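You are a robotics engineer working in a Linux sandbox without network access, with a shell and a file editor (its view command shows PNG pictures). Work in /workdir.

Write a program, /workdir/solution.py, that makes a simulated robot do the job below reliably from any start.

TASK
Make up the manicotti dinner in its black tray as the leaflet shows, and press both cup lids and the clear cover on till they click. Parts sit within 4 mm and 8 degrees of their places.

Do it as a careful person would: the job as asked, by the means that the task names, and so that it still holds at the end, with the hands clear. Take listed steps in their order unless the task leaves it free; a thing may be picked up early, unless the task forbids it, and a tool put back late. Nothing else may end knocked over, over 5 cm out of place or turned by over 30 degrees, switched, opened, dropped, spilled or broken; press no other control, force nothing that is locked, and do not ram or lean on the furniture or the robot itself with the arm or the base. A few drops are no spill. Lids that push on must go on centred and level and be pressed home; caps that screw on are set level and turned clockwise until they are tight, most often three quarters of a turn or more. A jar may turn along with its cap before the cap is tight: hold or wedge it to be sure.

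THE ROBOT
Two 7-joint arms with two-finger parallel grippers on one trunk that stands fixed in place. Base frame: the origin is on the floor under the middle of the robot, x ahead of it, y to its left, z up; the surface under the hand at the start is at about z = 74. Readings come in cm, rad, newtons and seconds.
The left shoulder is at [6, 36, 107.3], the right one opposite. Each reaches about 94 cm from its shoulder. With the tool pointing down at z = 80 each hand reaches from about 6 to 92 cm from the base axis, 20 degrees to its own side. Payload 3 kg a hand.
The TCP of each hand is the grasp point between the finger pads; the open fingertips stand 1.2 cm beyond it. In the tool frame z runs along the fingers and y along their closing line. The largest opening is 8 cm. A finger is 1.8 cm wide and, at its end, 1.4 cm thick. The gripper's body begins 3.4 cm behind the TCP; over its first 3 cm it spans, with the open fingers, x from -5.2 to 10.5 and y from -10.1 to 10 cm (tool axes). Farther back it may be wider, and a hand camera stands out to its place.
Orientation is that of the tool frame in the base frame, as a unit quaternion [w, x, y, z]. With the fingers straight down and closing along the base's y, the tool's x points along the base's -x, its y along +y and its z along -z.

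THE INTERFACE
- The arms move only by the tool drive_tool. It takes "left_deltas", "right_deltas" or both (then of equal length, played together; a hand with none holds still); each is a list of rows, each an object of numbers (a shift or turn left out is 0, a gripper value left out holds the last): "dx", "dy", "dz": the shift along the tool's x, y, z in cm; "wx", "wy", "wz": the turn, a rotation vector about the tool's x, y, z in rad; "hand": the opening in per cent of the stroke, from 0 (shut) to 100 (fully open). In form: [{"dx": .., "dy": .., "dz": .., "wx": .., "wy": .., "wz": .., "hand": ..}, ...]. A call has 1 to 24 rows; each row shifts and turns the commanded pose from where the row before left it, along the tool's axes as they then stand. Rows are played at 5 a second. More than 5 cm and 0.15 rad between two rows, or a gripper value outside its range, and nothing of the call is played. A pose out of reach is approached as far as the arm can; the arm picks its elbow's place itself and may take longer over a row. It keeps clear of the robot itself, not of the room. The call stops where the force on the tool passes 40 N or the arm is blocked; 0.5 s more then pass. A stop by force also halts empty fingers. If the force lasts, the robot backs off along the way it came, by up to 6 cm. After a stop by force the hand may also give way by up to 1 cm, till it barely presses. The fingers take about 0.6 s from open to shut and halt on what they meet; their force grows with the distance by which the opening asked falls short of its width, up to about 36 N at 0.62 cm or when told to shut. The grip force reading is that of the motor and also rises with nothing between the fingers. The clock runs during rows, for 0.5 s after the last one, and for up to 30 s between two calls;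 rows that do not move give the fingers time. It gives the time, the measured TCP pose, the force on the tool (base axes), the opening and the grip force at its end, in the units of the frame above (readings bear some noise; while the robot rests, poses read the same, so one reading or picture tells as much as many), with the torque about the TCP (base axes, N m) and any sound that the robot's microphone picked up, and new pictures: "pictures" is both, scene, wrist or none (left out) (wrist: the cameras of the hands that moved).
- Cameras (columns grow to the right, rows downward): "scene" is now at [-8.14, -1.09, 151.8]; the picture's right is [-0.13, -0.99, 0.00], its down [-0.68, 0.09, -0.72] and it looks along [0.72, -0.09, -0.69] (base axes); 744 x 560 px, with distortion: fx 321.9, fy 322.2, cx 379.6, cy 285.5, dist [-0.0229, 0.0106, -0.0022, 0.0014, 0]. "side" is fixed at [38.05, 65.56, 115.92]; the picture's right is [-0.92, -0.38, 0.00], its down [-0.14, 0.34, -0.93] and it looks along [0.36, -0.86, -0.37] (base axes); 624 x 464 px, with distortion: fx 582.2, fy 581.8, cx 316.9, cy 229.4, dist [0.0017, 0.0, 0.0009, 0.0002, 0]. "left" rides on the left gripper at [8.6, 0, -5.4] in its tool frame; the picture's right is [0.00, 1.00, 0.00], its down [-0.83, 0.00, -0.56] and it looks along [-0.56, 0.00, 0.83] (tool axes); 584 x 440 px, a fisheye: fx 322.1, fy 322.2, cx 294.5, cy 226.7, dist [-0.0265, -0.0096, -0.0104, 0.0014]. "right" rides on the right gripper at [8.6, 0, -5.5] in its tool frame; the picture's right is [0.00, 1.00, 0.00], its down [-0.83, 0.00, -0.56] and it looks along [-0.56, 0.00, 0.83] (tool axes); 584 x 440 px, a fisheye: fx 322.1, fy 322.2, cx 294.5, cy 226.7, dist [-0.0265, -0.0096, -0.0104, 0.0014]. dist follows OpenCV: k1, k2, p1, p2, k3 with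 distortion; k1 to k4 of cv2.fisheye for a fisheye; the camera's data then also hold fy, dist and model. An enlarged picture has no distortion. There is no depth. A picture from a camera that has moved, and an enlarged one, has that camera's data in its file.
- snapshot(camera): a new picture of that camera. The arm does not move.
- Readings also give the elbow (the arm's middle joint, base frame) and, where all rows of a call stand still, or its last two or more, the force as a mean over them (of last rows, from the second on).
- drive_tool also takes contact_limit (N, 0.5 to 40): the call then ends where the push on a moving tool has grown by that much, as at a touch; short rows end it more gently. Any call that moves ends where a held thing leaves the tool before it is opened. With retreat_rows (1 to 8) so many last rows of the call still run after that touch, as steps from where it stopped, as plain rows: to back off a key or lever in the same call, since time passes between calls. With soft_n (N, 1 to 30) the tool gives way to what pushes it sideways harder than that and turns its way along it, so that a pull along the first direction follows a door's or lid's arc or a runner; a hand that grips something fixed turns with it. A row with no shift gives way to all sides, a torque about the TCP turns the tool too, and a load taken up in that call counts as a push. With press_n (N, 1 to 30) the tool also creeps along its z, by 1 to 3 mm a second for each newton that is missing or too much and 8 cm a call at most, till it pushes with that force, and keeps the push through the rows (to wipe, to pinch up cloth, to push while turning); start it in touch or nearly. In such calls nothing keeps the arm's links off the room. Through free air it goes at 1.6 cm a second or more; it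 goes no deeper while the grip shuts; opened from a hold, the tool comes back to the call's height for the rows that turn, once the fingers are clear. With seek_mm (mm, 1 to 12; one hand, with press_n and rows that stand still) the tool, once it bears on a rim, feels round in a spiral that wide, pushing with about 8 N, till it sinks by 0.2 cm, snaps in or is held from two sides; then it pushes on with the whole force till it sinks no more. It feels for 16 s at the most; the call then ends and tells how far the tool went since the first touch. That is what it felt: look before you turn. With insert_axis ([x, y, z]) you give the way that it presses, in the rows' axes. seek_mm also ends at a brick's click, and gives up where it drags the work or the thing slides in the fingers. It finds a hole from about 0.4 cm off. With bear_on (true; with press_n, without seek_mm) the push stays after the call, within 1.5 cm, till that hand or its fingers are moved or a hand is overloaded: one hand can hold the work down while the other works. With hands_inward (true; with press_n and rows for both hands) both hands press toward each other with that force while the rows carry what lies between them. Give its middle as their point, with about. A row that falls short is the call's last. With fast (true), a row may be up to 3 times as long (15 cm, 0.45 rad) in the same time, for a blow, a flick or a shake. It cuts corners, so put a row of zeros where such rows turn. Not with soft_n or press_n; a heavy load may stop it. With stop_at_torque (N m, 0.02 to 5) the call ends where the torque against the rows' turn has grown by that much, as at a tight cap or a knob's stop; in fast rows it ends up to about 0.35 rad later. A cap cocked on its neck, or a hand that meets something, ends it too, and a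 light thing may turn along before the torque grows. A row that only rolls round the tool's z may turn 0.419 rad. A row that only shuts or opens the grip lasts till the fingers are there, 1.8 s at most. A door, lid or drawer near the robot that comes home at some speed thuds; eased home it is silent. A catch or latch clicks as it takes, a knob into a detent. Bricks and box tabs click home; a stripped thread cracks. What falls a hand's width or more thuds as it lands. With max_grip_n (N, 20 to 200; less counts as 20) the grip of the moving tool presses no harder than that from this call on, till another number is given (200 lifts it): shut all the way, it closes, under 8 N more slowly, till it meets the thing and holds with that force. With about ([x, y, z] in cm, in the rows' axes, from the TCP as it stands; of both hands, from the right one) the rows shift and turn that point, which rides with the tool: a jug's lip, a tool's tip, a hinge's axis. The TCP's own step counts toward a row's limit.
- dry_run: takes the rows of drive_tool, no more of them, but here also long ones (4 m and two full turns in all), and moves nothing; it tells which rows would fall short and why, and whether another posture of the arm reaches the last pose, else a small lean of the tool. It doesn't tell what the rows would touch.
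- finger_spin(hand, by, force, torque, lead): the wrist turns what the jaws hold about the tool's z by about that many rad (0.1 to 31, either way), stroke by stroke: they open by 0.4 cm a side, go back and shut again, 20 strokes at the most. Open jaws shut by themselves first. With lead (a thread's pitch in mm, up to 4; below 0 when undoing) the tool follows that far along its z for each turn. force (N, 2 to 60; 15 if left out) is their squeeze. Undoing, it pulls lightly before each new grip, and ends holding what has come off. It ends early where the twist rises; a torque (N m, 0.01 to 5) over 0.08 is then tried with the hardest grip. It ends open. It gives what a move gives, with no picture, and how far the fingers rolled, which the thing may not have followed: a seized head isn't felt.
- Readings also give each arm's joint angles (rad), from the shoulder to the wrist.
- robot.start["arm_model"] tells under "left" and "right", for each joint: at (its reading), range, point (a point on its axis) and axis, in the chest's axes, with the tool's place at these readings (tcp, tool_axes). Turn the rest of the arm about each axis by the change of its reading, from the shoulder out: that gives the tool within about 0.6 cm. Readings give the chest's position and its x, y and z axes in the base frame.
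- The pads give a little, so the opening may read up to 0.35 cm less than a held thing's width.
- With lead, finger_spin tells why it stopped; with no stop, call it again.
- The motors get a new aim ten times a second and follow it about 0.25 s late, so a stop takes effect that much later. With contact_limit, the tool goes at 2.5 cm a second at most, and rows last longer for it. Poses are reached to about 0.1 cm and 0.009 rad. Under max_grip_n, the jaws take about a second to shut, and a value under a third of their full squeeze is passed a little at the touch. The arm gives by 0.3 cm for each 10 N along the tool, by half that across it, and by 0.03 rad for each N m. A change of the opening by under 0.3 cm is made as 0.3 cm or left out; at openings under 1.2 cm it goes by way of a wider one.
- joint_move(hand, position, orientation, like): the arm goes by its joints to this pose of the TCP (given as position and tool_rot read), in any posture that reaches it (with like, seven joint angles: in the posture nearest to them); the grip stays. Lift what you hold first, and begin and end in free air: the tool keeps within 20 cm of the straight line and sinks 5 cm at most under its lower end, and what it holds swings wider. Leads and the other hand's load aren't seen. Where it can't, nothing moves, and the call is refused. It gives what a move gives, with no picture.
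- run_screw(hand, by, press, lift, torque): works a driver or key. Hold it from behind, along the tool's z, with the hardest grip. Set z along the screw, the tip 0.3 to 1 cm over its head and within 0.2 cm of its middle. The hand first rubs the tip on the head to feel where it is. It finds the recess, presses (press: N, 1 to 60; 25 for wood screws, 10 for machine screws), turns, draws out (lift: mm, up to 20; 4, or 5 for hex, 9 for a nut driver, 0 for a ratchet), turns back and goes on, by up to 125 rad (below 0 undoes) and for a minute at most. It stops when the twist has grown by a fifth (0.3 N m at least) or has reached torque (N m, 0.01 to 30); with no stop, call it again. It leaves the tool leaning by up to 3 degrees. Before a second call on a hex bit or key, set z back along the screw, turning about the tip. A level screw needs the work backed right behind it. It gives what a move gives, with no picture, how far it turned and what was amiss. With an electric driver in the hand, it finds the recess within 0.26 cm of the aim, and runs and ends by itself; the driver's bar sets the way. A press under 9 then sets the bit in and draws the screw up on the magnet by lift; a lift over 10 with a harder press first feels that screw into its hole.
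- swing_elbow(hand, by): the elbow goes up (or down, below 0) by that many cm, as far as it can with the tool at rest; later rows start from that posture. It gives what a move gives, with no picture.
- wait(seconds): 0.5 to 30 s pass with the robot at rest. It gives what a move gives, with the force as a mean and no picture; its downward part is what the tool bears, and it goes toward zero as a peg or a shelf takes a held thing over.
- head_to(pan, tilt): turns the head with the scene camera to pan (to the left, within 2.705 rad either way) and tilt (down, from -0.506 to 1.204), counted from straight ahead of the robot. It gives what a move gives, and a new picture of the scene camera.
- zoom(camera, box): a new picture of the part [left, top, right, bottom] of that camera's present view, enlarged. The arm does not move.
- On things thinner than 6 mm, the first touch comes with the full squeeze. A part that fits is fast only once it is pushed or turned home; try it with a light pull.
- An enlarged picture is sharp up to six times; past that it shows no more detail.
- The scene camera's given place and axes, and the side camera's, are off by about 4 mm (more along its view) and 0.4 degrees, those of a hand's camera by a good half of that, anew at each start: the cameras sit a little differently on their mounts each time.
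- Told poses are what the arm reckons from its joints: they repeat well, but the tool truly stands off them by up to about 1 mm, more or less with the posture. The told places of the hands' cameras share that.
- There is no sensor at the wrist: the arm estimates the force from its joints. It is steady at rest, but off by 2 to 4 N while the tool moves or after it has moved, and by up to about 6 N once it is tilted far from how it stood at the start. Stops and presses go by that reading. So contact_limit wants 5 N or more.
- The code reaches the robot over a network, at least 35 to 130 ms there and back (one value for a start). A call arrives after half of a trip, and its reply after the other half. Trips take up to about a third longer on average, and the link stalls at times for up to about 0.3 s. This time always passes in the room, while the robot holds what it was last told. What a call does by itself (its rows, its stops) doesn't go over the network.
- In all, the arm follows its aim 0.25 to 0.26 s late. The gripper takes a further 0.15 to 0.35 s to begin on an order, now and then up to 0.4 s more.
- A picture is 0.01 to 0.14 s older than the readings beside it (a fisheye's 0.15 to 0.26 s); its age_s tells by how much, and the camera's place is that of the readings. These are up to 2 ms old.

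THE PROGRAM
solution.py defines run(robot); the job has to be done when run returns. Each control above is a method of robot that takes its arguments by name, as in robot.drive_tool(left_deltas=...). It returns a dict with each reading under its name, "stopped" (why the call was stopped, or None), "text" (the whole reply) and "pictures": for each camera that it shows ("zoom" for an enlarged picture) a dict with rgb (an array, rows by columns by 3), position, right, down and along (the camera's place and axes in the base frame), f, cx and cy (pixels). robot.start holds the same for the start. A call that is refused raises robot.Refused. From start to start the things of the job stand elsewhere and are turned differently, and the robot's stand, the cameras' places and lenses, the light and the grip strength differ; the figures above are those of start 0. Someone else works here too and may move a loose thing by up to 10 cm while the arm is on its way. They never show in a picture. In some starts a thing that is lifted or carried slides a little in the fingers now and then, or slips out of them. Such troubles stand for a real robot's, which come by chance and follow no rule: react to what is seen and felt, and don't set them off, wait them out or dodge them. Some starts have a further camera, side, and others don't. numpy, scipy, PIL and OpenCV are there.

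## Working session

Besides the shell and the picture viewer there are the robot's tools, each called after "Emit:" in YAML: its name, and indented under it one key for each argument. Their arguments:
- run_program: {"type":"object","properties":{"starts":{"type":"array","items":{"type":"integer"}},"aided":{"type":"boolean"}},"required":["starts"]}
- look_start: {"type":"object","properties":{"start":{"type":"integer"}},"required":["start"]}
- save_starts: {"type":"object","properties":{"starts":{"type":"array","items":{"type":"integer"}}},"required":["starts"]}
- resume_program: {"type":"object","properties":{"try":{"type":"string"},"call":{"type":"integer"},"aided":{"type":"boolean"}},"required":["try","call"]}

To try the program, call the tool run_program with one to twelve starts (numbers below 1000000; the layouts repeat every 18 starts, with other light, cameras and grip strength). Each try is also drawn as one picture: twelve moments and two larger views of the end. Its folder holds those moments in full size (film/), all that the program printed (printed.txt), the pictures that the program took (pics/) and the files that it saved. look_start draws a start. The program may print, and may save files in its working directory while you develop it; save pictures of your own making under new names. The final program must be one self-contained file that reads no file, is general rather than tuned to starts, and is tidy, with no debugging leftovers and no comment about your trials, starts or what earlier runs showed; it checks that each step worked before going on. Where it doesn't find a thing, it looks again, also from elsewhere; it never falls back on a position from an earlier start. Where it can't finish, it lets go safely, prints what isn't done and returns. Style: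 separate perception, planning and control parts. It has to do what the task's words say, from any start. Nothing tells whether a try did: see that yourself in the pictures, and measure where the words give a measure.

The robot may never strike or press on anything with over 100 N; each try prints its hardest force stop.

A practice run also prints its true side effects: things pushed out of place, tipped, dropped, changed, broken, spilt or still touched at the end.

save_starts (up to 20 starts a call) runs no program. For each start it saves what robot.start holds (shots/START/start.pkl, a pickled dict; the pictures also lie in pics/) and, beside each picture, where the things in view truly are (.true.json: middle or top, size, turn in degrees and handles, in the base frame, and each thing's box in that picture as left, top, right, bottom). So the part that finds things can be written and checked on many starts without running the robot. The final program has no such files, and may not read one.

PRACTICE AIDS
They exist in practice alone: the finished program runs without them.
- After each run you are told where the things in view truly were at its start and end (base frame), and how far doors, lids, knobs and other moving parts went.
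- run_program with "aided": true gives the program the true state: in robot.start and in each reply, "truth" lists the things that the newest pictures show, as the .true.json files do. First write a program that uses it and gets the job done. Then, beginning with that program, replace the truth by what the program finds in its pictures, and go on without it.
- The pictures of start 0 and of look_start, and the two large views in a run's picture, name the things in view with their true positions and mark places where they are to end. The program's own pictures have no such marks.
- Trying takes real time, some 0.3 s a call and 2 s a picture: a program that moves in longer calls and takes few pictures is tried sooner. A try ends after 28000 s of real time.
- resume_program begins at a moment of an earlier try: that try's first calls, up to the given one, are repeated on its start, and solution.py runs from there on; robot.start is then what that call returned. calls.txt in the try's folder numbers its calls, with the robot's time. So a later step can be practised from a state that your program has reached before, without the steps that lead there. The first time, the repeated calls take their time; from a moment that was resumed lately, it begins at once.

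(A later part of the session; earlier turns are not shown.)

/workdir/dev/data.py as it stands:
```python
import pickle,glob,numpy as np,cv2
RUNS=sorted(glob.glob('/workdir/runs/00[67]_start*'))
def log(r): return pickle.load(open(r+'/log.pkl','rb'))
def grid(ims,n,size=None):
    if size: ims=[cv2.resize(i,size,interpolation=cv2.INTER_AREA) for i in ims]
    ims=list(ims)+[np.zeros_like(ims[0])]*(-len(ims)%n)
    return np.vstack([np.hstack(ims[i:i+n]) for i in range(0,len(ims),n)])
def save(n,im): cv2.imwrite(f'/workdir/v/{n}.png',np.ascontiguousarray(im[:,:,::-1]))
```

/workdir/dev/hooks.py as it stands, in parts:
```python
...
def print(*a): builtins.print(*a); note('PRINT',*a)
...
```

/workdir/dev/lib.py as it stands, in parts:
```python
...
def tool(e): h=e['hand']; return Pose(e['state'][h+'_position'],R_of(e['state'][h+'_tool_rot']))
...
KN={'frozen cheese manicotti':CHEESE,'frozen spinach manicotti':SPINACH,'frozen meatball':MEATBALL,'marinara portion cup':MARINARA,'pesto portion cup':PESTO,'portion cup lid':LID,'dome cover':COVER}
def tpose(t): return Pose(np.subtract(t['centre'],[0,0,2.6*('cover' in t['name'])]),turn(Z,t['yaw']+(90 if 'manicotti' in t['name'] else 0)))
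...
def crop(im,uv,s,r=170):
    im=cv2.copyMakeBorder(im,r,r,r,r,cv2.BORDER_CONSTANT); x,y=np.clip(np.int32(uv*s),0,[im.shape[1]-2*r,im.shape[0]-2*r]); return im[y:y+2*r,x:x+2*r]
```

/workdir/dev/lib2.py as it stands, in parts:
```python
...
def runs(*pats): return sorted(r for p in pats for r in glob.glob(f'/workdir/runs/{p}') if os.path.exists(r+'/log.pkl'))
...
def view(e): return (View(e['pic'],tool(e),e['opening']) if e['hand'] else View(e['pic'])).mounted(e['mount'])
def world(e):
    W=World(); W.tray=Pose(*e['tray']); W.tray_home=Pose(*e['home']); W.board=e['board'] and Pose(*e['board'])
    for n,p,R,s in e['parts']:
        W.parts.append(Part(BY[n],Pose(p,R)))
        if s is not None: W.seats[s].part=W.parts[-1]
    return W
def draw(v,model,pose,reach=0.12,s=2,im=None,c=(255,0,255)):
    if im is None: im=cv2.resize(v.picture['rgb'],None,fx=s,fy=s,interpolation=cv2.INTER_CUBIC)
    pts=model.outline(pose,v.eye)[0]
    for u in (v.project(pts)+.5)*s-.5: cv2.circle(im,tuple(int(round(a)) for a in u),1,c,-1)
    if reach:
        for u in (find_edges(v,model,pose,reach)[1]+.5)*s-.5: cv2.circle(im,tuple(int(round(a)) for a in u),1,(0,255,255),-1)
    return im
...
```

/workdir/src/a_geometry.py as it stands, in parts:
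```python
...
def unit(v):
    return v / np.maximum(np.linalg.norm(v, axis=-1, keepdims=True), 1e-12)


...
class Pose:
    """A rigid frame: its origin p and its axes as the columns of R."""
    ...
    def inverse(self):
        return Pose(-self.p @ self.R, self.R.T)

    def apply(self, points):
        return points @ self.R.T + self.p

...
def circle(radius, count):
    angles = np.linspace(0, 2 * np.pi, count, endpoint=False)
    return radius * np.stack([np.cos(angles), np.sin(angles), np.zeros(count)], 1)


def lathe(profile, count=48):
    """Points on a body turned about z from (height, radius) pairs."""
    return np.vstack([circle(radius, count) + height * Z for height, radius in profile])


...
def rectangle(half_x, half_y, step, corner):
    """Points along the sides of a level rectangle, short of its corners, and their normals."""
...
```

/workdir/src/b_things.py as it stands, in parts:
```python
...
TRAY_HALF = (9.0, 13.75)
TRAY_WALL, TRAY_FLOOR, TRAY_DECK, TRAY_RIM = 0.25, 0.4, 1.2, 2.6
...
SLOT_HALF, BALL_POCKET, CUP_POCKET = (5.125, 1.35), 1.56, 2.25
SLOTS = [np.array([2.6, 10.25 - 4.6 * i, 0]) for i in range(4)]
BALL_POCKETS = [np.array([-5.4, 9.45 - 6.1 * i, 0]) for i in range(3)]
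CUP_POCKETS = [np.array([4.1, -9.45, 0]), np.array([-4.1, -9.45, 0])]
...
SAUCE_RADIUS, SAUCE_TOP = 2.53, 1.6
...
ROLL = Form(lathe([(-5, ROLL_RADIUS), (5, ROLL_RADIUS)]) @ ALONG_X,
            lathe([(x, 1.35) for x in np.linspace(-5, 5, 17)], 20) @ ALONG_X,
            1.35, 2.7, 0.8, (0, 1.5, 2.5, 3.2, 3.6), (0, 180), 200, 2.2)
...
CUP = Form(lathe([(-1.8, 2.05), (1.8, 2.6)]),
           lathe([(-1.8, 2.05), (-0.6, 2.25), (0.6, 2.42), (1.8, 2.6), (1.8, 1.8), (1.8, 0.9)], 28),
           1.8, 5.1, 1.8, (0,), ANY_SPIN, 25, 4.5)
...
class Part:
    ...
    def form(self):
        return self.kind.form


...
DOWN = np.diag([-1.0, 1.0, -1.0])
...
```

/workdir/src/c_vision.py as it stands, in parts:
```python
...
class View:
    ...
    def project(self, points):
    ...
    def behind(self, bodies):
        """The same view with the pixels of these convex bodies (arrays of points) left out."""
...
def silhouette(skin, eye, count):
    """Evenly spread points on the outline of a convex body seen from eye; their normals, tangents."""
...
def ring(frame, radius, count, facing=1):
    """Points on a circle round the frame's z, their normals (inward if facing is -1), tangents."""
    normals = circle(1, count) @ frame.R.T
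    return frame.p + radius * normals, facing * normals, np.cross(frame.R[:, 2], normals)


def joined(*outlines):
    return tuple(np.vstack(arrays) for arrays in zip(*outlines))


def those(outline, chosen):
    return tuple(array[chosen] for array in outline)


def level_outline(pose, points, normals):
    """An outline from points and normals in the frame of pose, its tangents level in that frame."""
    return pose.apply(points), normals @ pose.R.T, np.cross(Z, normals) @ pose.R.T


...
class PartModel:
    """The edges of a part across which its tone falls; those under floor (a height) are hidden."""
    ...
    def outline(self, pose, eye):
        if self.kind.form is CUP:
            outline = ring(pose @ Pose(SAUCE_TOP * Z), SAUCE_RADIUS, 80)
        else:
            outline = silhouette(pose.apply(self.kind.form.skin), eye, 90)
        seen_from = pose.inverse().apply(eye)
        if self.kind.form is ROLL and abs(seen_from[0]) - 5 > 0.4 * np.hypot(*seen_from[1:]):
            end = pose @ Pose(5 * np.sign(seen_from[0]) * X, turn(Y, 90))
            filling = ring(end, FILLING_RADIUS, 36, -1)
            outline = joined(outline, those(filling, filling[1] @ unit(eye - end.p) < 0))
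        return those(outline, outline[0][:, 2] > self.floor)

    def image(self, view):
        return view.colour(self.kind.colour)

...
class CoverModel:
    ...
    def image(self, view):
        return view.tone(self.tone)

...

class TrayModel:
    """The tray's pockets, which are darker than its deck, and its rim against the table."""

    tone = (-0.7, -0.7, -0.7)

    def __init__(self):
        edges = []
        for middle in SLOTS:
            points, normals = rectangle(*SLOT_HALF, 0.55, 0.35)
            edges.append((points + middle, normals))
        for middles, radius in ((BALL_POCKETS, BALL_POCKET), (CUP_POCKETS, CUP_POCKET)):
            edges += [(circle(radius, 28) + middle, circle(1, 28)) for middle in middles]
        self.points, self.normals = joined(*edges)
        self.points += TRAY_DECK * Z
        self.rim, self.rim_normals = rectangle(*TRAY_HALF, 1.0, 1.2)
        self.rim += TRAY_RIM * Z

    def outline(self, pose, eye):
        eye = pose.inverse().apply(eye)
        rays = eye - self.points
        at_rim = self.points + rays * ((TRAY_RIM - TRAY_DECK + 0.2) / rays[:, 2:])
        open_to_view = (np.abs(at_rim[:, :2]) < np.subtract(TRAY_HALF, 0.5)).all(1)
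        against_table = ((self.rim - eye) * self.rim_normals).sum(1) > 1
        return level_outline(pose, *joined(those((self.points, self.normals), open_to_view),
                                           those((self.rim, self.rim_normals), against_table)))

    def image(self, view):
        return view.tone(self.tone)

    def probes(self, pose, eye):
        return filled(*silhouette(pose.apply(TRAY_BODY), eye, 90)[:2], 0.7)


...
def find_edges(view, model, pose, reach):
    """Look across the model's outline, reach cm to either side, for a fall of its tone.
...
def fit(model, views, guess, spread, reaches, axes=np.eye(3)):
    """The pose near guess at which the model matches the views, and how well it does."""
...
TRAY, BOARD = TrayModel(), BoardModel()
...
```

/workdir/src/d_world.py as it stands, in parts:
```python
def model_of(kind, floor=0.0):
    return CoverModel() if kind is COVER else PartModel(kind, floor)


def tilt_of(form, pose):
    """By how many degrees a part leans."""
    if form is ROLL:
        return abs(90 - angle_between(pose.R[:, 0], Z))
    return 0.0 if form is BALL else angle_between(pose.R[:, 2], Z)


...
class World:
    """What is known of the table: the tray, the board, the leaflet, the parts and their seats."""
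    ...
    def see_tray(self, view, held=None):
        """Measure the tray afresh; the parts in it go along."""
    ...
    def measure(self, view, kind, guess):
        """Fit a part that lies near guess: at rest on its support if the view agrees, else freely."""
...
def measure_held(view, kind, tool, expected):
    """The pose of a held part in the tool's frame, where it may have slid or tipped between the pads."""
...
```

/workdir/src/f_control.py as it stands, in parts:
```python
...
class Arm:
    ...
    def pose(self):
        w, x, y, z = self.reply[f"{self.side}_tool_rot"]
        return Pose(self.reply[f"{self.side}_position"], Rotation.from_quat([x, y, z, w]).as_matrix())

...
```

View /workdir/v/c.png

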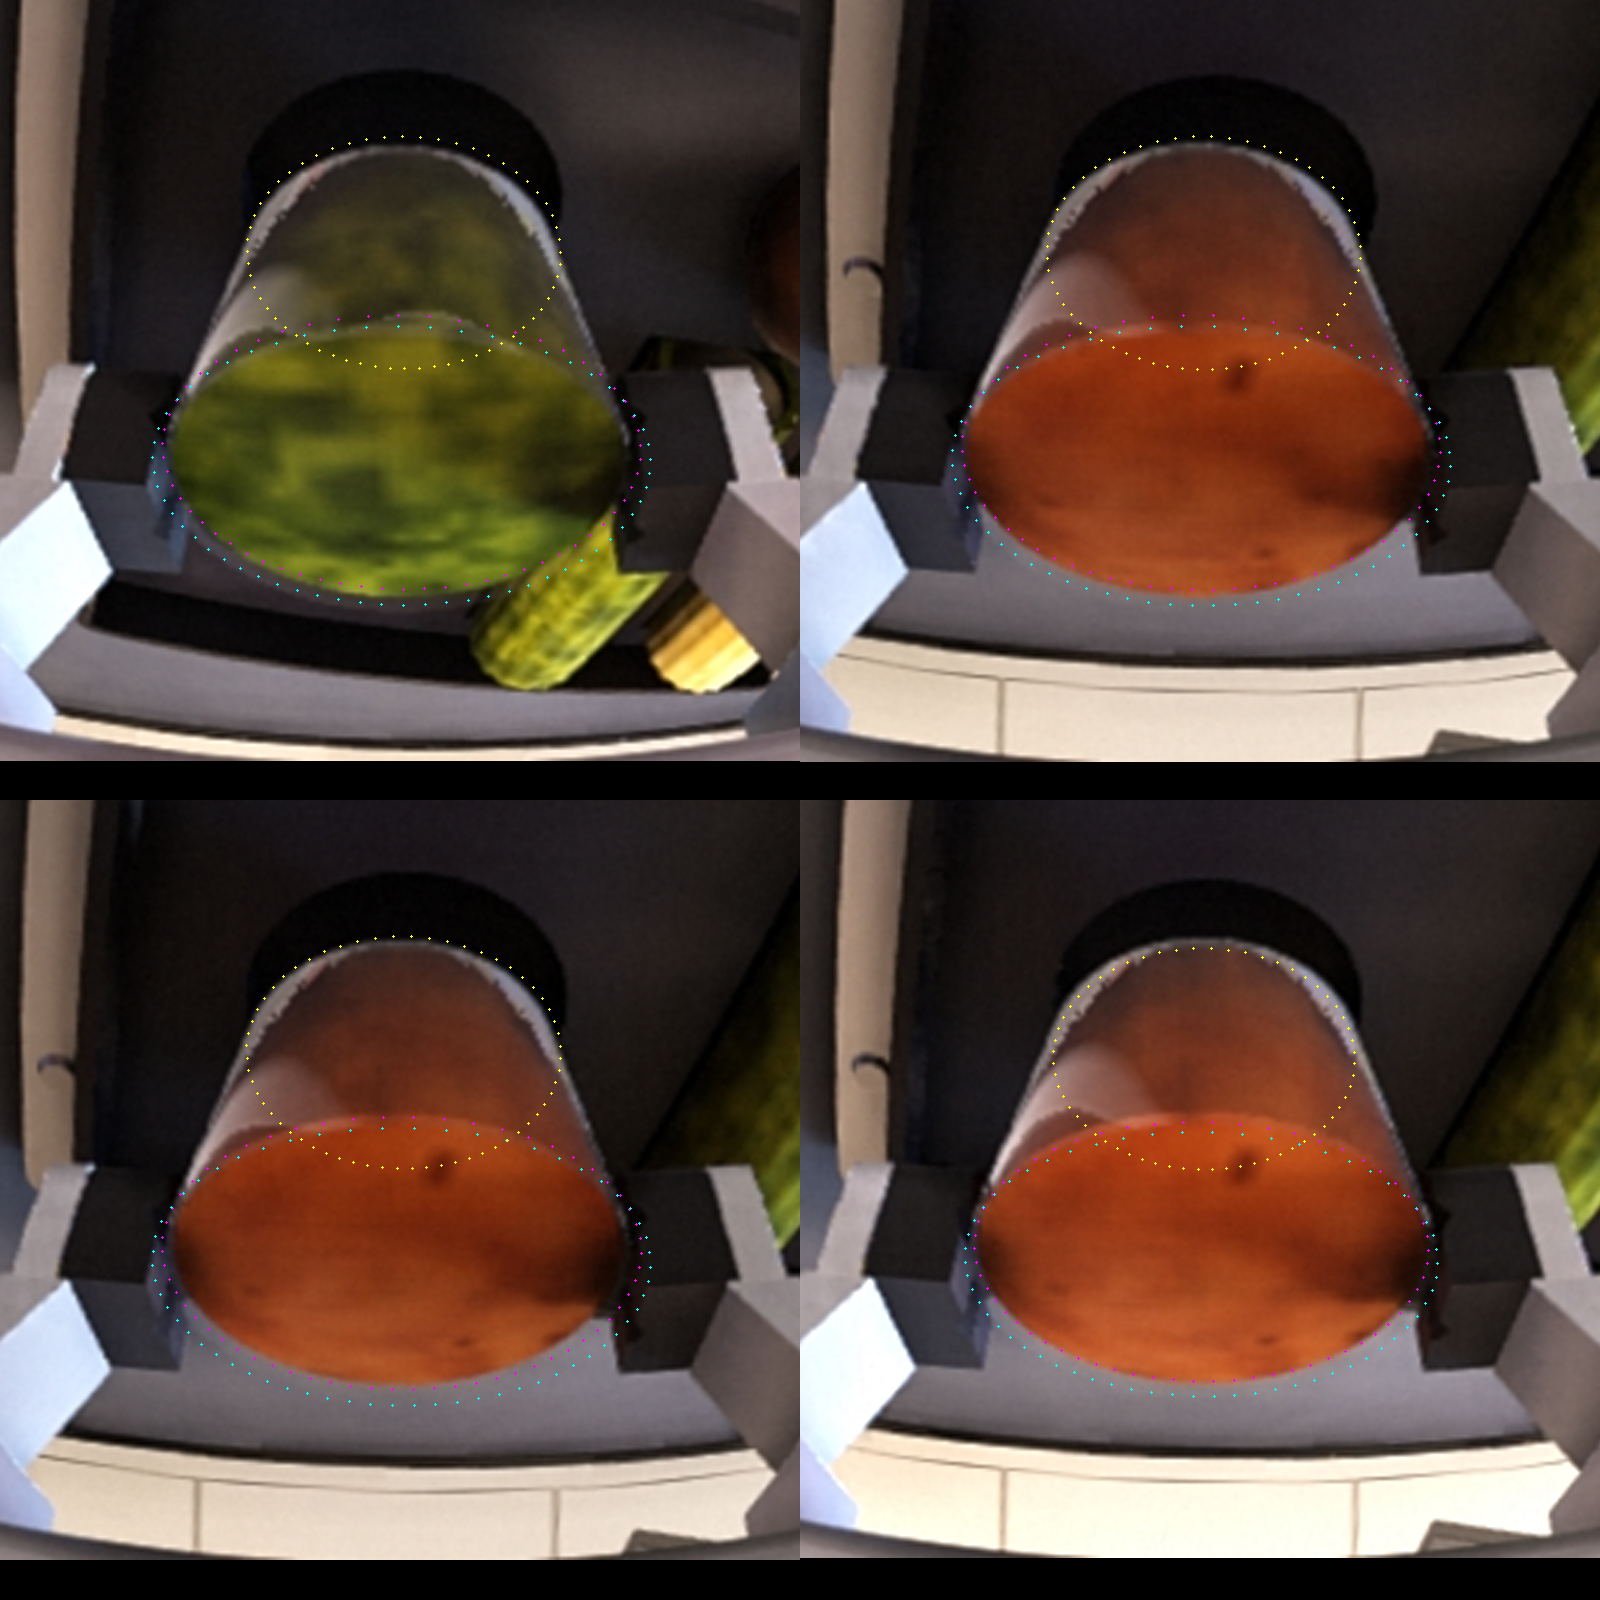

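```bash
cd /workdir && cat > /tmp/c.py <<'E'
exec(open('dev/lib2.py').read())
ims=[]
for r in runs('008*15'):
    for e in log(r):
        if e['tag']=='inspect':
            v=view(e); W=world(e); W.see_tray(v); vv=v.behind([p.pose.apply(p.form.skin) for p in W.parts])
            v.picture['rgb']=np.uint8(255*(v.picture['rgb']/255)**0.6)
            im=draw(vv,TRAY,W.tray,0.2,s=2); ims.append(im)
save('c',grid(ims,1))
E
OPENBLAS_NUM_THREADS=1 python /tmp/c.py; grep -n "inspect\|cover" runs/008_start14/out.txt | cut -c1-200; tail -22 runs/008_start14/out.txt | cut -c1-200 | grep -v "see "
```

```text
4:[30 43s]   loose clear cover [ 72.97 -48.11  74.  ] ERR [ 0.07 -0.01  0.  ] yaw -0.7 tilt 0.0/0 
225:[396 557s]   see inspect 78 spinach manicotti 0 True [ 80.49 -17.6   75.62] -0 moved [0.15 0.17 0.01] ERR [ 0.29 -0.1  -0.18] yaw -0.4 tilt 0.0/0 BIG
226:[396 557s]   see inspect 78 cheese manicotti 0 True [ 80.17 -12.94  76.17] -0 moved [-0.17  0.23  0.56] ERR [-0.03 -0.04  0.37] yaw -0.1 tilt 2.1/3 BIG
227:[396 557s]   see inspect 78 spinach manicotti 0 True [80.54 -8.3  75.61] 1 moved [ 0.2   0.26 -0.  ] ERR [ 0.34  0.1  -0.19] yaw 0.1 tilt 0.0/1 BIG
228:[396 557s]   see inspect 78 cheese manicotti 0 True [80.6  -3.5  75.61] 0 moved [0.26 0.47 0.  ] ERR [ 0.4   0.2  -0.19] yaw 0.0 tilt 0.0/1 BIG
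230:[402 566s]   see close_in 80 clear cover 11.0 True [ 72.9  -48.11  74.03] -11 moved [-0.07 -0.    0.03] ERR [-0.   -0.01  0.03] yaw -0.5 tilt 0.0/0 
231:[405 568s]   see close_in 81 clear cover 3.0 True [ 72.92 -48.14  74.02] -11 moved [ 0.02 -0.02 -0.01] ERR [ 0.02 -0.04  0.02] yaw -0.6 tilt 0.0/0 
232:[405 568s] MOVE clear cover right -> tray's rim cost 0.3 | [ 72.92 -48.14  79.22] yaw -11 pitch 0 room 2.00 reach 12.3 | [ 77.73 -13.73  81.23] yaw -90 pitch -0 room 2.00 reach 5.4
239:[425 605s]   see check 83 clear cover 3.0 True [ 77.66 -13.91  75.96] -90 moved [-0.07 -0.18 -0.07] ERR [ 0.06 -0.01 -0.04] yaw -0.1 tilt 0.0/0 
241:[426 608s] PRINT The dinner is made up; lids and cover clicked home.
[393 554s]   tray True [ 0.02 -0.14 -0.08] 0.04
[393 554s]   checked True off [0.13 0.04 0.04] click True
[396 557s]   tray True [ 0.09 -0.22 -0.14] -0.00
[399 562s]   tray True [ 0.08  0.27 -0.02] 0.06
[405 568s] MOVE clear cover right -> tray's rim cost 0.3 | [ 72.92 -48.14  79.22] yaw -11 pitch 0 room 2.00 reach 12.3 | [ 77.73 -13.73  81.23] yaw -90 pitch -0 room 2.00 reach 5.4
[408 574s]   felt [-0.01 -0.05 -0.08] 0.15 [-1.1, -1.5, 0.5]
[409 576s]   gripped 1.74 [-0.01 -0.04 -0.08]
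[413 584s]   held 82 [-0.04 -0.03 -0.05] 0.1 q0.72 ERR [-0.03 -0.17 -0.05] yaw -0.2 tilt 0.2/0 
[415 588s]    drive_tool {'contact_limit': 5} [77.83, -13.57, 81.6] [0.9, -1.2, 0.5] stopped in row 9 (right hand): the force on the tool changed by as much as was asked; the  []
[415 588s]   felt [0.06 0.12 0.67] 0.48 [0.9, -1.2, 0.5]
[419 599s]    drive_tool {'press_n': 30, 'seek_mm': 3} [77.62, -14.02, 81.05] [-1.7, -0.7, 2.9] stopped in row 8 (right hand): it sank and bears again, or is held from two sides; the com ['the right t
[425 605s]   checked True off [-0.07 -0.18 -0.07] click True
[426 608s] PRINT The dinner is made up; lids and cover clicked home.
[426 608s] cpu 24
```

View /workdir/v/c.png

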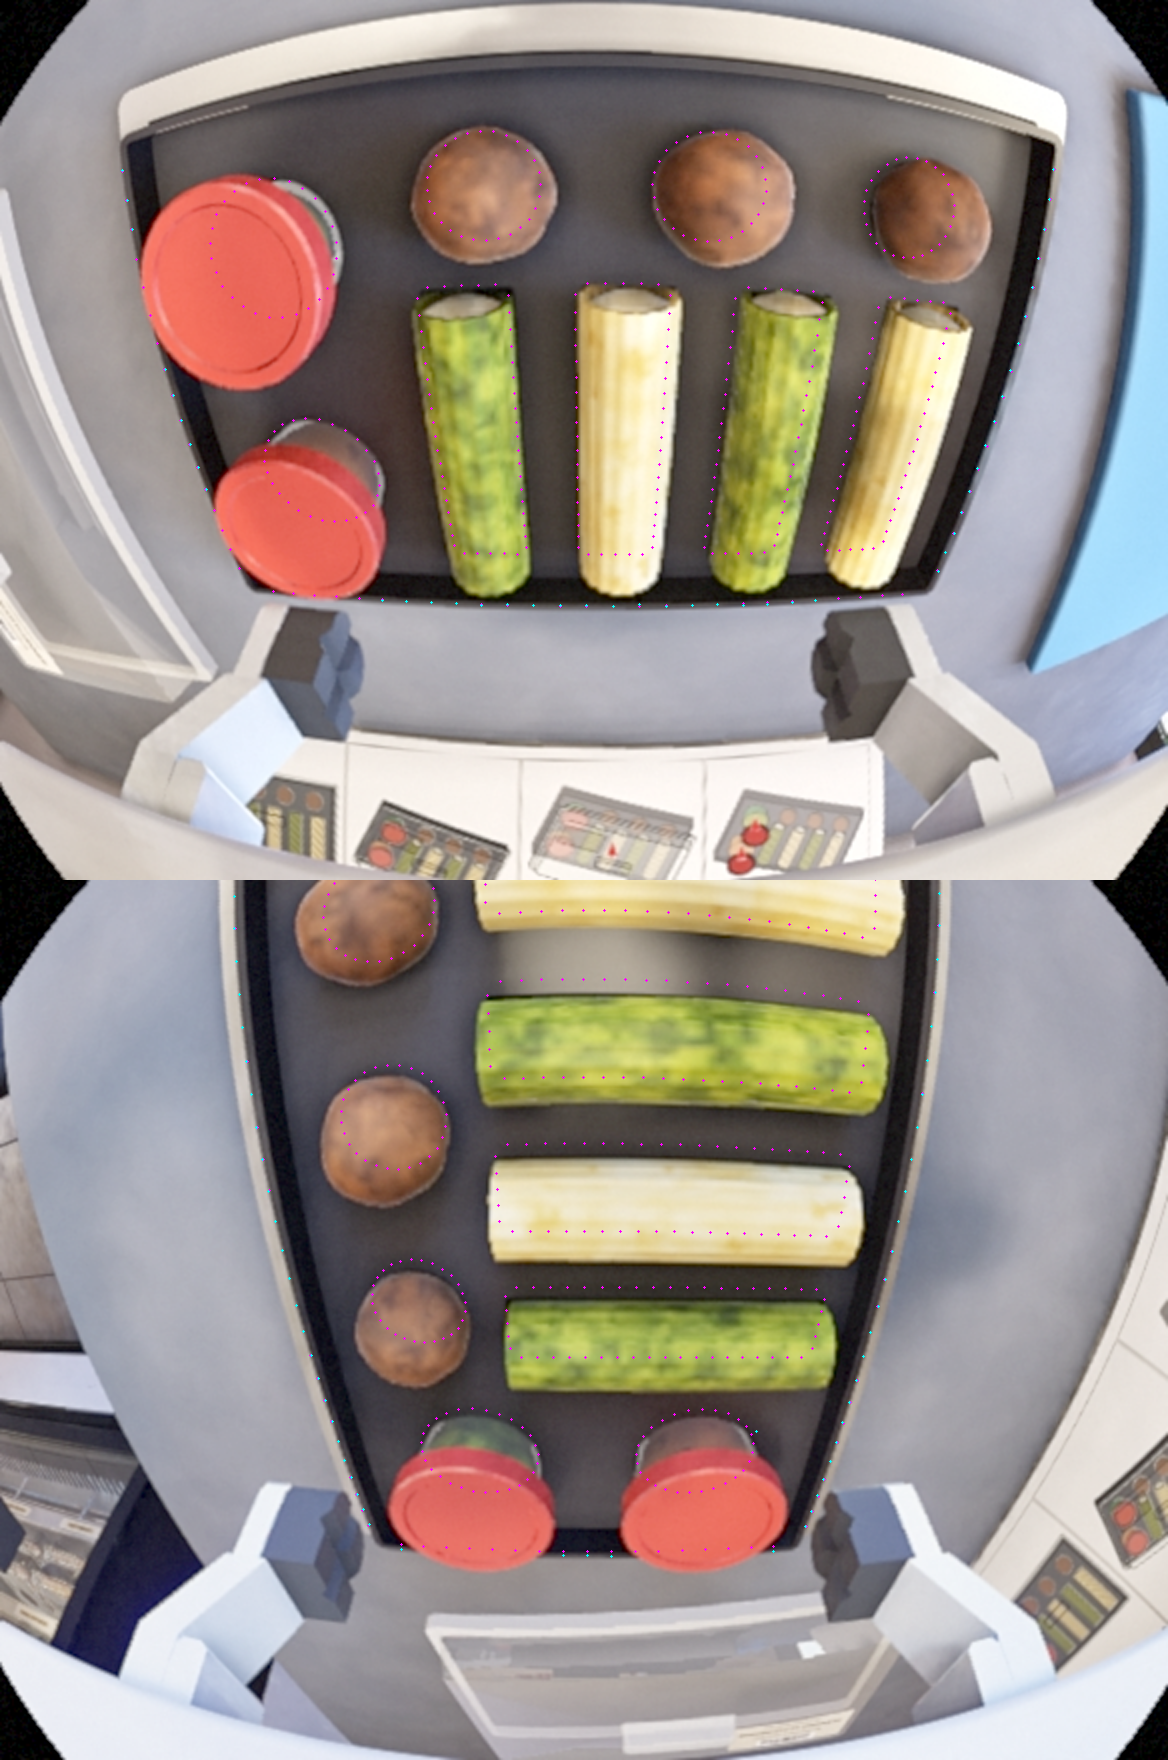

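```bash
cd /workdir && cat > /tmp/w.py <<'E'
exec(open('dev/lib.py').read())
class M(TrayModel):
    def __init__(s,w): TrayModel.__init__(s); s.w=w
    def outline(s,pose,eye):
        eye=pose.inverse().apply(eye)
        if s.w=='pockets':
            rays = eye - s.points; at_rim = s.points + rays * ((TRAY_RIM - TRAY_DECK + 0.2) / rays[:, 2:])
            return level_outline(pose,*those((s.points,s.normals),(np.abs(at_rim[:, :2]) < np.subtract(TRAY_HALF, 0.5)).all(1)))
        p,n=rectangle(*np.subtract(TRAY_HALF,0 if s.w=='outer' else TRAY_WALL),1.0,1.2); p=p+(TRAY_DECK if s.w=='foot' else TRAY_RIM)*Z
        k=((p-eye)*n).sum(1)>3
        return level_outline(pose,p[k],n[k]*(-1 if s.w=='foot' else 1))
for r in RUNS:
    L=log(r); T,m=MOUNT[r]; res={w:[] for w in('foot','inner','outer')}; tot={w:0 for w in res}; W={w:[] for w in res}
    for e in L:
        if e['tag']=='cal':
            v=view(e,m); P,q=fit(M('pockets'),[v],T,[.2,.2,.12,.003,.003,.005],(.5,.3,.2,.12))
            for w in res:
                pts,hits,ac,wt,n=find_edges(v,M(w),P,0.4); W3=P.apply(pts)
                nl=np.where((np.abs(pts[:,0])>8.5)[:,None],np.sign(pts[:,:1])*X,np.sign(pts[:,1:2])*Y)
                g=((v.project(W3+0.01*nl)-v.project(W3))*ac).sum(1)*100
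                res[w]+=list(((hits-v.project(W3))*ac).sum(1)/g); tot[w]+=n; W[w]+=list(wt)
    print(r[-7:],*['%s %3d%% w%.2f %s'%(w,100*len(a)/tot[w],np.mean(W[w]),np.percentile(a,[10,30,50,70,90]).round(2)) for w,a in res.items()],sep=' | ')
E
OPENBLAS_NUM_THREADS=1 timeout 500 python /tmp/w.py
```

```text
_start1 | foot 100% w0.99 [-0.11 -0.06 -0.04  0.01  0.15] | inner 100% w1.00 [-0.08  0.12  0.17  0.21  0.26] | outer 101% w1.00 [-0.3  -0.11 -0.07 -0.04  0.01]
_start2 | foot  99% w1.00 [-0.09 -0.05  0.    0.03  0.07] | inner  99% w1.00 [-0.11  0.07  0.13  0.18  0.23] | outer 100% w1.00 [-0.33 -0.18 -0.12 -0.07 -0.01]
_start3 | foot 100% w0.99 [-0.1  -0.06 -0.04 -0.    0.04] | inner  99% w1.00 [-0.08  0.1   0.13  0.19  0.23] | outer 100% w1.00 [-0.27 -0.16 -0.11 -0.06 -0.01]
_start4 | foot  99% w1.00 [-0.1  -0.07 -0.04 -0.02  0.07] | inner 100% w1.00 [-0.08  0.12  0.16  0.2   0.22] | outer 100% w1.00 [-0.26 -0.12 -0.07 -0.05  0.02]
_start5 | foot  99% w1.00 [-0.07 -0.04 -0.02  0.01  0.05] | inner 100% w1.00 [-0.08  0.05  0.09  0.12  0.21] | outer 100% w1.00 [-0.26 -0.18 -0.14 -0.11 -0.01]
_start6 | foot  98% w1.00 [-0.09 -0.07 -0.06 -0.04  0.  ] | inner  99% w1.00 [-0.08  0.02  0.08  0.15  0.22] | outer 100% w1.00 [-0.32 -0.21 -0.16 -0.06  0.02]
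start10 | foot  99% w1.00 [-0.08 -0.06 -0.03  0.02  0.16] | inner  99% w1.00 [-0.09  0.09  0.13  0.19  0.22] | outer 101% w1.00 [-0.27 -0.15 -0.11 -0.05  0.02]
start11 | foot  99% w1.00 [-0.11 -0.08 -0.05 -0.02  0.01] | inner  98% w1.00 [-0.06  0.1   0.15  0.2   0.26] | outer 100% w1.00 [-0.26 -0.14 -0.09 -0.05  0.02]
start12 | foot 100% w1.00 [-0.11 -0.08 -0.05 -0.02  0.02] | inner 100% w1.00 [-0.08  0.11  0.14  0.19  0.24] | outer 100% w1.00 [-0.25 -0.13 -0.1  -0.05 -0.01]
start13 | foot 100% w1.00 [-0.11 -0.09 -0.06 -0.04 -0.02] | inner  99% w1.00 [-0.04  0.1   0.15  0.18  0.25] | outer 101% w1.00 [-0.26 -0.13 -0.09 -0.04  0.01]
_start2 | foot  99% w1.00 [-0.08 -0.06 -0.03  0.02  0.08] | inner 100% w1.00 [-0.09  0.04  0.1   0.16  0.23] | outer 100% w1.00 [-0.33 -0.19 -0.14 -0.09 -0.01]
_start7 | foot 100% w1.00 [-0.08 -0.06 -0.04  0.01  0.06] | inner  99% w1.00 [-0.11  0.06  0.11  0.2   0.26] | outer 100% w1.00 [-0.26 -0.18 -0.14 -0.05  0.02]
_start8 | foot  99% w0.99 [-0.09 -0.06 -0.02  0.01  0.05] | inner 100% w1.00 [-0.08  0.1   0.14  0.18  0.28] | outer 101% w1.00 [-0.27 -0.13 -0.1  -0.06  0.03]
_start9 | foot 100% w1.00 [-0.11 -0.08 -0.05 -0.03  0.  ] | inner  99% w1.00 [-0.05  0.13  0.18  0.21  0.27] | outer 101% w1.00 [-0.24 -0.1  -0.06 -0.03  0.02]
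```

```bash
cd /workdir && python - <<'E'
s=open('src/c_vision.py').read()
old=s[s.index("class TrayModel:"):s.index("    def image(self, view):",s.index("class TrayModel:"))]
new='''class TrayModel:
    """The tray's pockets and walls, which are darker than its deck, and its rim against the table."""

    tone = (-0.7, -0.7, -0.7)

    def __init__(self):
        edges = []
        for middle in SLOTS:
            points, normals = rectangle(*SLOT_HALF, 0.55, 0.35)
            edges.append((points + middle, normals))
        for middles, radius in ((BALL_POCKETS, BALL_POCKET), (CUP_POCKETS, CUP_POCKET)):
            edges += [(circle(radius, 28) + middle, circle(1, 28)) for middle in middles]
        self.pockets = joined(*edges)
        self.walls = rectangle(*np.subtract(TRAY_HALF, TRAY_WALL + 0.04), 0.55, 0.8)
        self.rim = rectangle(*np.subtract(TRAY_HALF, TRAY_WALL / 2), 1.8, 1.2)

    def outline(self, pose, eye):
        eye = pose.inverse().apply(eye)
        (feet, outward), (rim, rim_normals) = (those(edge, ((edge[0] - eye) * edge[1]).sum(1) > 2.5)
                                               for edge in (self.walls, self.rim))
        points, normals = joined(self.pockets, (feet, -outward))
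        points = points + TRAY_DECK * Z
        rays = eye - points
        at_rim = points + rays * ((TRAY_RIM - TRAY_DECK + 0.2) / rays[:, 2:])
        open_to_view = (np.abs(at_rim[:, :2]) < np.subtract(TRAY_HALF, 0.5)).all(1)
        return level_outline(pose, *joined(those((points, normals), open_to_view), (rim + TRAY_RIM * Z, rim_normals)))

'''
s=s.replace(old,new)
old=s[s.index("        if self.kind.form is CUP:\n            outline = ring"):s.index("        if self.kind.form is ROLL and abs")]
new='''        outline = silhouette(pose.apply(self.kind.form.skin), eye, 90)
        seen_from = pose.inverse().apply(eye)
        if self.kind.form is CUP:
            sauce, rim = (ring(pose @ Pose(top * Z), SAUCE_RADIUS, 60) for top in (SAUCE_TOP, CUP.foot))
            near = rim[1] @ unit(eye - pose.p) > 0.25
            wall = those(outline, pose.inverse().apply(outline[0])[:, 2] < 1)
            outline = joined(those(rim, near), those(sauce, ~near), wall)
'''
s=s.replace(old,new)
open('src/c_vision.py','w').write(s)
E
cat > /tmp/cup.py <<'E'
exec(open('dev/lib.py').read())
import collections
def ev(show=False):
    R=collections.defaultdict(list); ims=[]
    for e,m,T in DATA:
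        k=KN[e['name']]; t=near(e); P=tpose(t); v=view(e,m)
        if t['tilt']>3: continue
        if e['tag'] in('held',):
            g=Pose(P.p+rng.normal(0,.12,3)); h,q=measure_held(v,k,tool(e),tool(e).inverse()@g); Q=tool(e)@h
        else:
            W=World(); W.tray=W.tray_home=T; W.board=Pose([P.p[0],P.p[1],74]) if P.p[1]>0 else None
            Q,q=W.measure(v,k,Pose(P.p+rng.normal(0,.2,3)*[1,1,0]))
        R[e['tag'],k.name[:4]].append([*((Q.p-P.p)@(tool(e).R@DOWN)),tilt_of(CUP,Q),q])
        if show and len(ims)<12 and rng.random()<.15: ims.append(crop(draw(v,model_of(k),Q,s=2),v.project(Q.p),2,230))
    for k,a in sorted(R.items()): a=np.array(a); print(k,len(a),'mean',a.mean(0).round(2),'sd',a.std(0).round(2),'max',np.abs(a[:,:4]).max(0).round(2),'minq %.2f'%a[:,4].min())
    if show: save('c',grid(ims,4))
rng=np.random.default_rng(0)
DATA=[(e,MOUNT[r][1],MOUNT[r][0]) for r in RUNS for e in log(r) if e['tag'] in('look1','look2','held','placed') and e.get('name','').endswith('cup')]
if __name__=='__main__': ev(True)
E
OPENBLAS_NUM_THREADS=1 timeout 500 python /tmp/cup.py
```

```text
('held', 'mari') 21 mean [ 0.12 -0.01 -0.11  0.12  0.91] sd [0.11 0.07 0.08 0.05 0.07] max [0.3  0.14 0.26 0.21] minq 0.71
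('held', 'pest') 13 mean [ 0.07  0.01 -0.07  0.12  0.95] sd [0.13 0.06 0.08 0.04 0.06] max [0.29 0.16 0.23 0.19] minq 0.81
('look1', 'mari') 22 mean [ 0.05 -0.    0.01  0.01  0.78] sd [0.16 0.1  0.02 0.   0.04] max [0.37 0.19 0.06 0.01] minq 0.71
('look1', 'pest') 14 mean [ 0.03  0.02 -0.    0.01  0.84] sd [0.13 0.09 0.01 0.   0.05] max [0.29 0.15 0.02 0.01] minq 0.75
('look2', 'mari') 22 mean [-0.01  0.03  0.09  0.7   0.83] sd [0.1  0.14 0.11 0.91 0.19] max [0.3  0.45 0.41 2.14] minq 0.03
('look2', 'pest') 14 mean [-0.11 -0.02  0.03  0.19  0.83] sd [0.14 0.07 0.06 0.43 0.2 ] max [0.49 0.2  0.2  1.43] minq 0.12
('placed', 'mari') 21 mean [-0.12 -0.    0.14  0.98  0.89] sd [0.12 0.07 0.12 0.91 0.1 ] max [0.39 0.18 0.37 3.01] minq 0.67
('placed', 'pest') 13 mean [-0.18 -0.01  0.14  0.49  0.9 ] sd [0.11 0.06 0.11 0.4  0.09] max [0.41 0.17 0.31 1.04] minq 0.71
```

View /workdir/v/c.png

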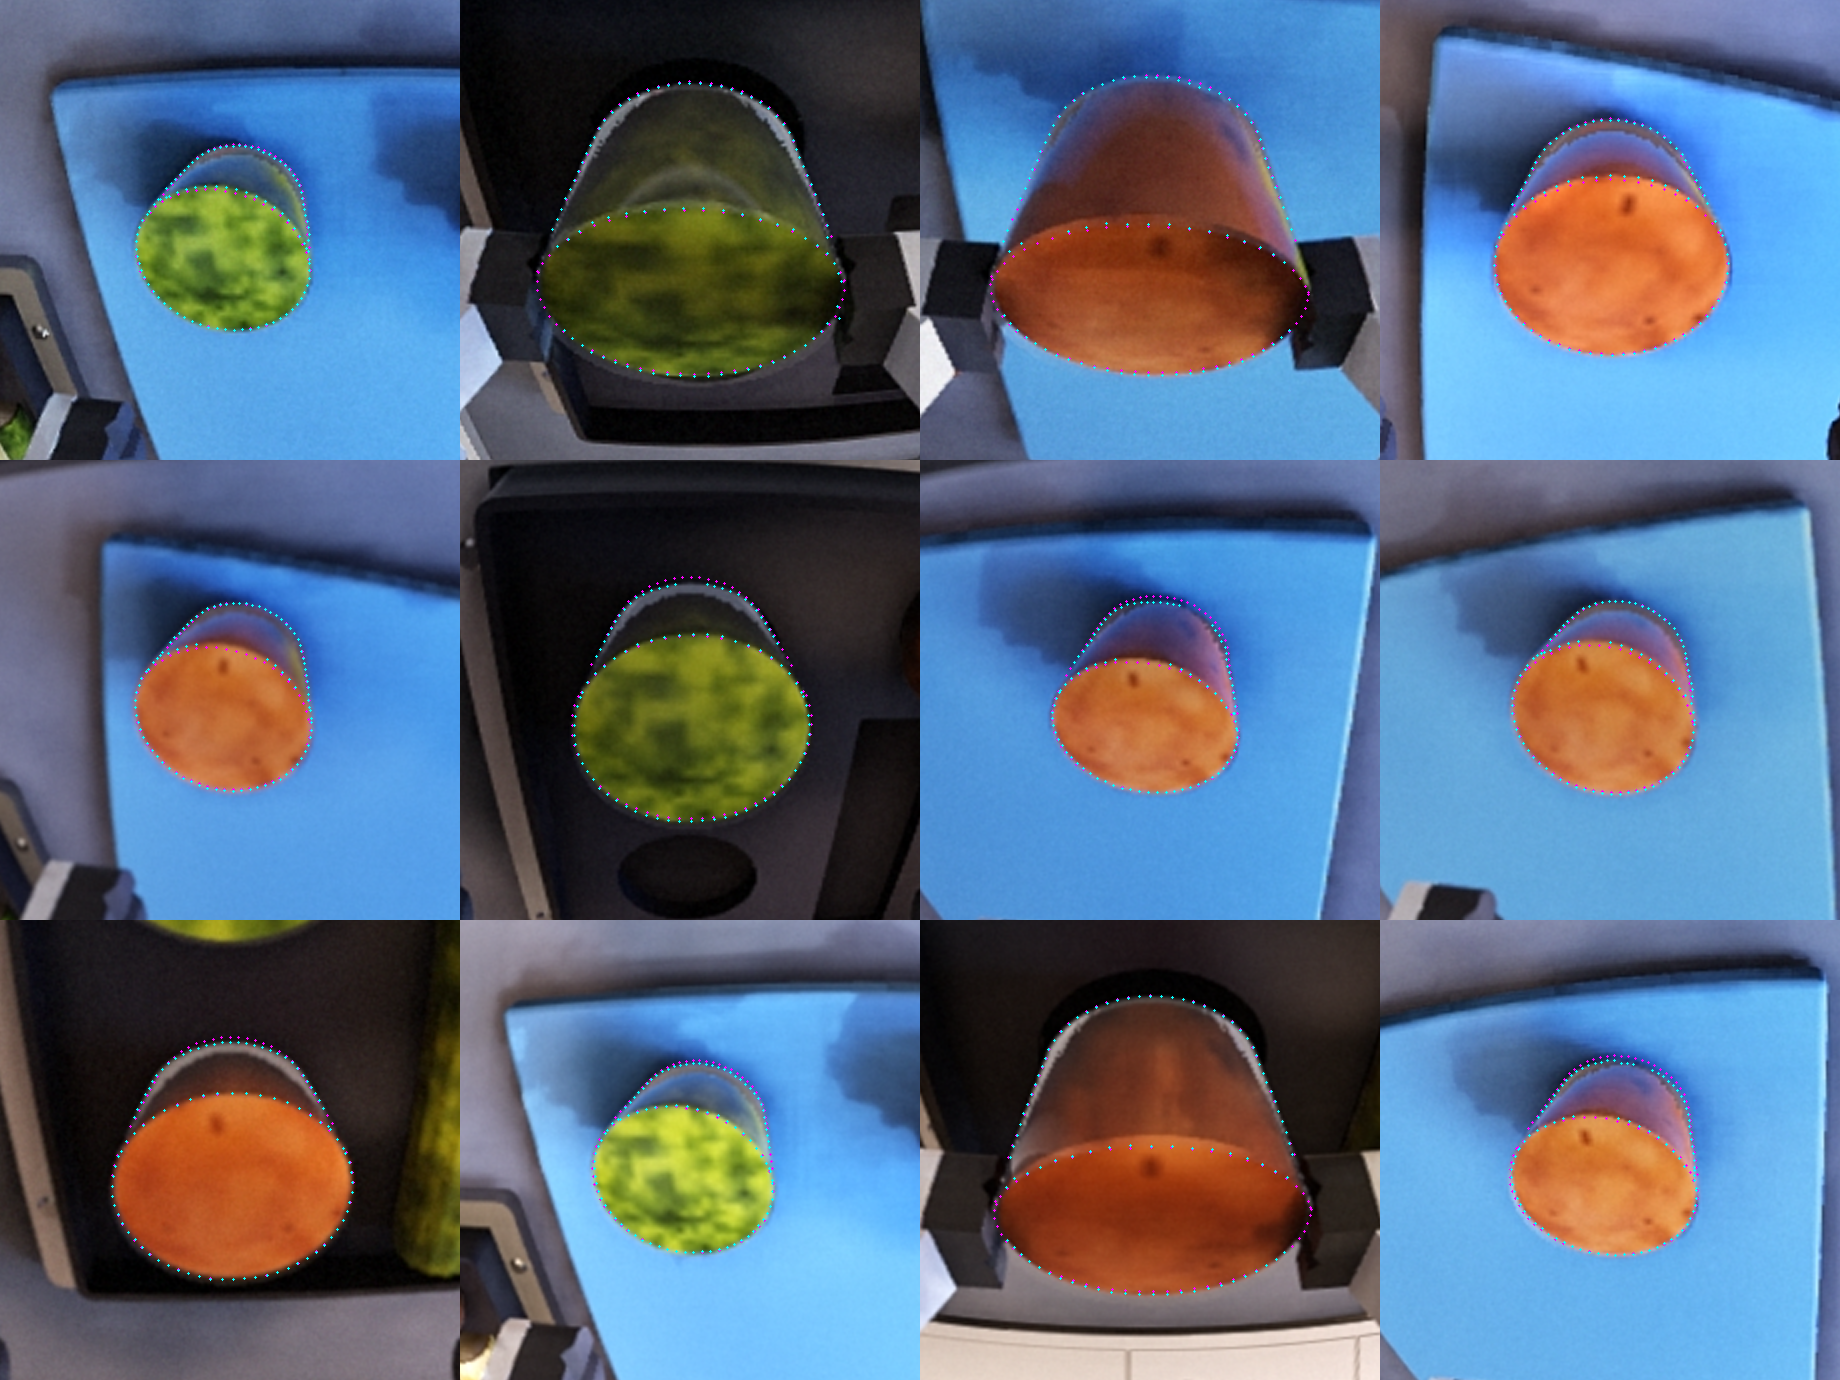

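```bash
cd /workdir && cat > /tmp/cup2.py <<'E'
__name__='x'; exec(open('/tmp/cup.py').read())
DATA=[d for d in DATA if d[0]['tag']!='look1']
def mk(rb,rt,zn,nthr=0.25,dens=60):
    skin=lathe([(-1.8,rb),(1.8,rt)])
    def outline(self,pose,eye):
        o=silhouette(pose.apply(skin),eye,90)
        sauce, rim = (ring(pose @ Pose(top * Z), SAUCE_RADIUS, dens) for top in (SAUCE_TOP, zn or 1.7))
        near = rim[1] @ unit(eye - pose.p) > nthr
        wall = those(o, pose.inverse().apply(o[0])[:, 2] < 1)
        o = joined(those(rim, near&bool(zn)), those(sauce, ~near), wall)
        return those(o,o[0][:,2]>self.floor)
    PartModel.outline=outline
for a in ((1.97,2.57,1.6),(1.97,2.57,1.7),(1.97,2.57,None),(1.9,2.57,1.65),(2.0,2.5,1.65)):
    print(a); mk(*a); rng=np.random.default_rng(0); ev()
E
OPENBLAS_NUM_THREADS=1 timeout 550 python /tmp/cup2.py
```

```text
Traceback (most recent call last):
  File "/tmp/cup2.py", line 1, in <module>
    __name__='x'; exec(open('/tmp/cup.py').read())
                  ~~~~^^^^^^^^^^^^^^^^^^^^^^^^^^^^
  File "<string>", line 1, in <module>
  File "<string>", line 4, in <module>
  File "/workdir/src/b_things.py", line 103, in <module>
    @dataclass(eq=False)
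     ~~~~~~~~~^^^^^^^^^^
AttributeError: 'NoneType' object has no attribute '__dict__'. Did you mean: '__dir__'?
```

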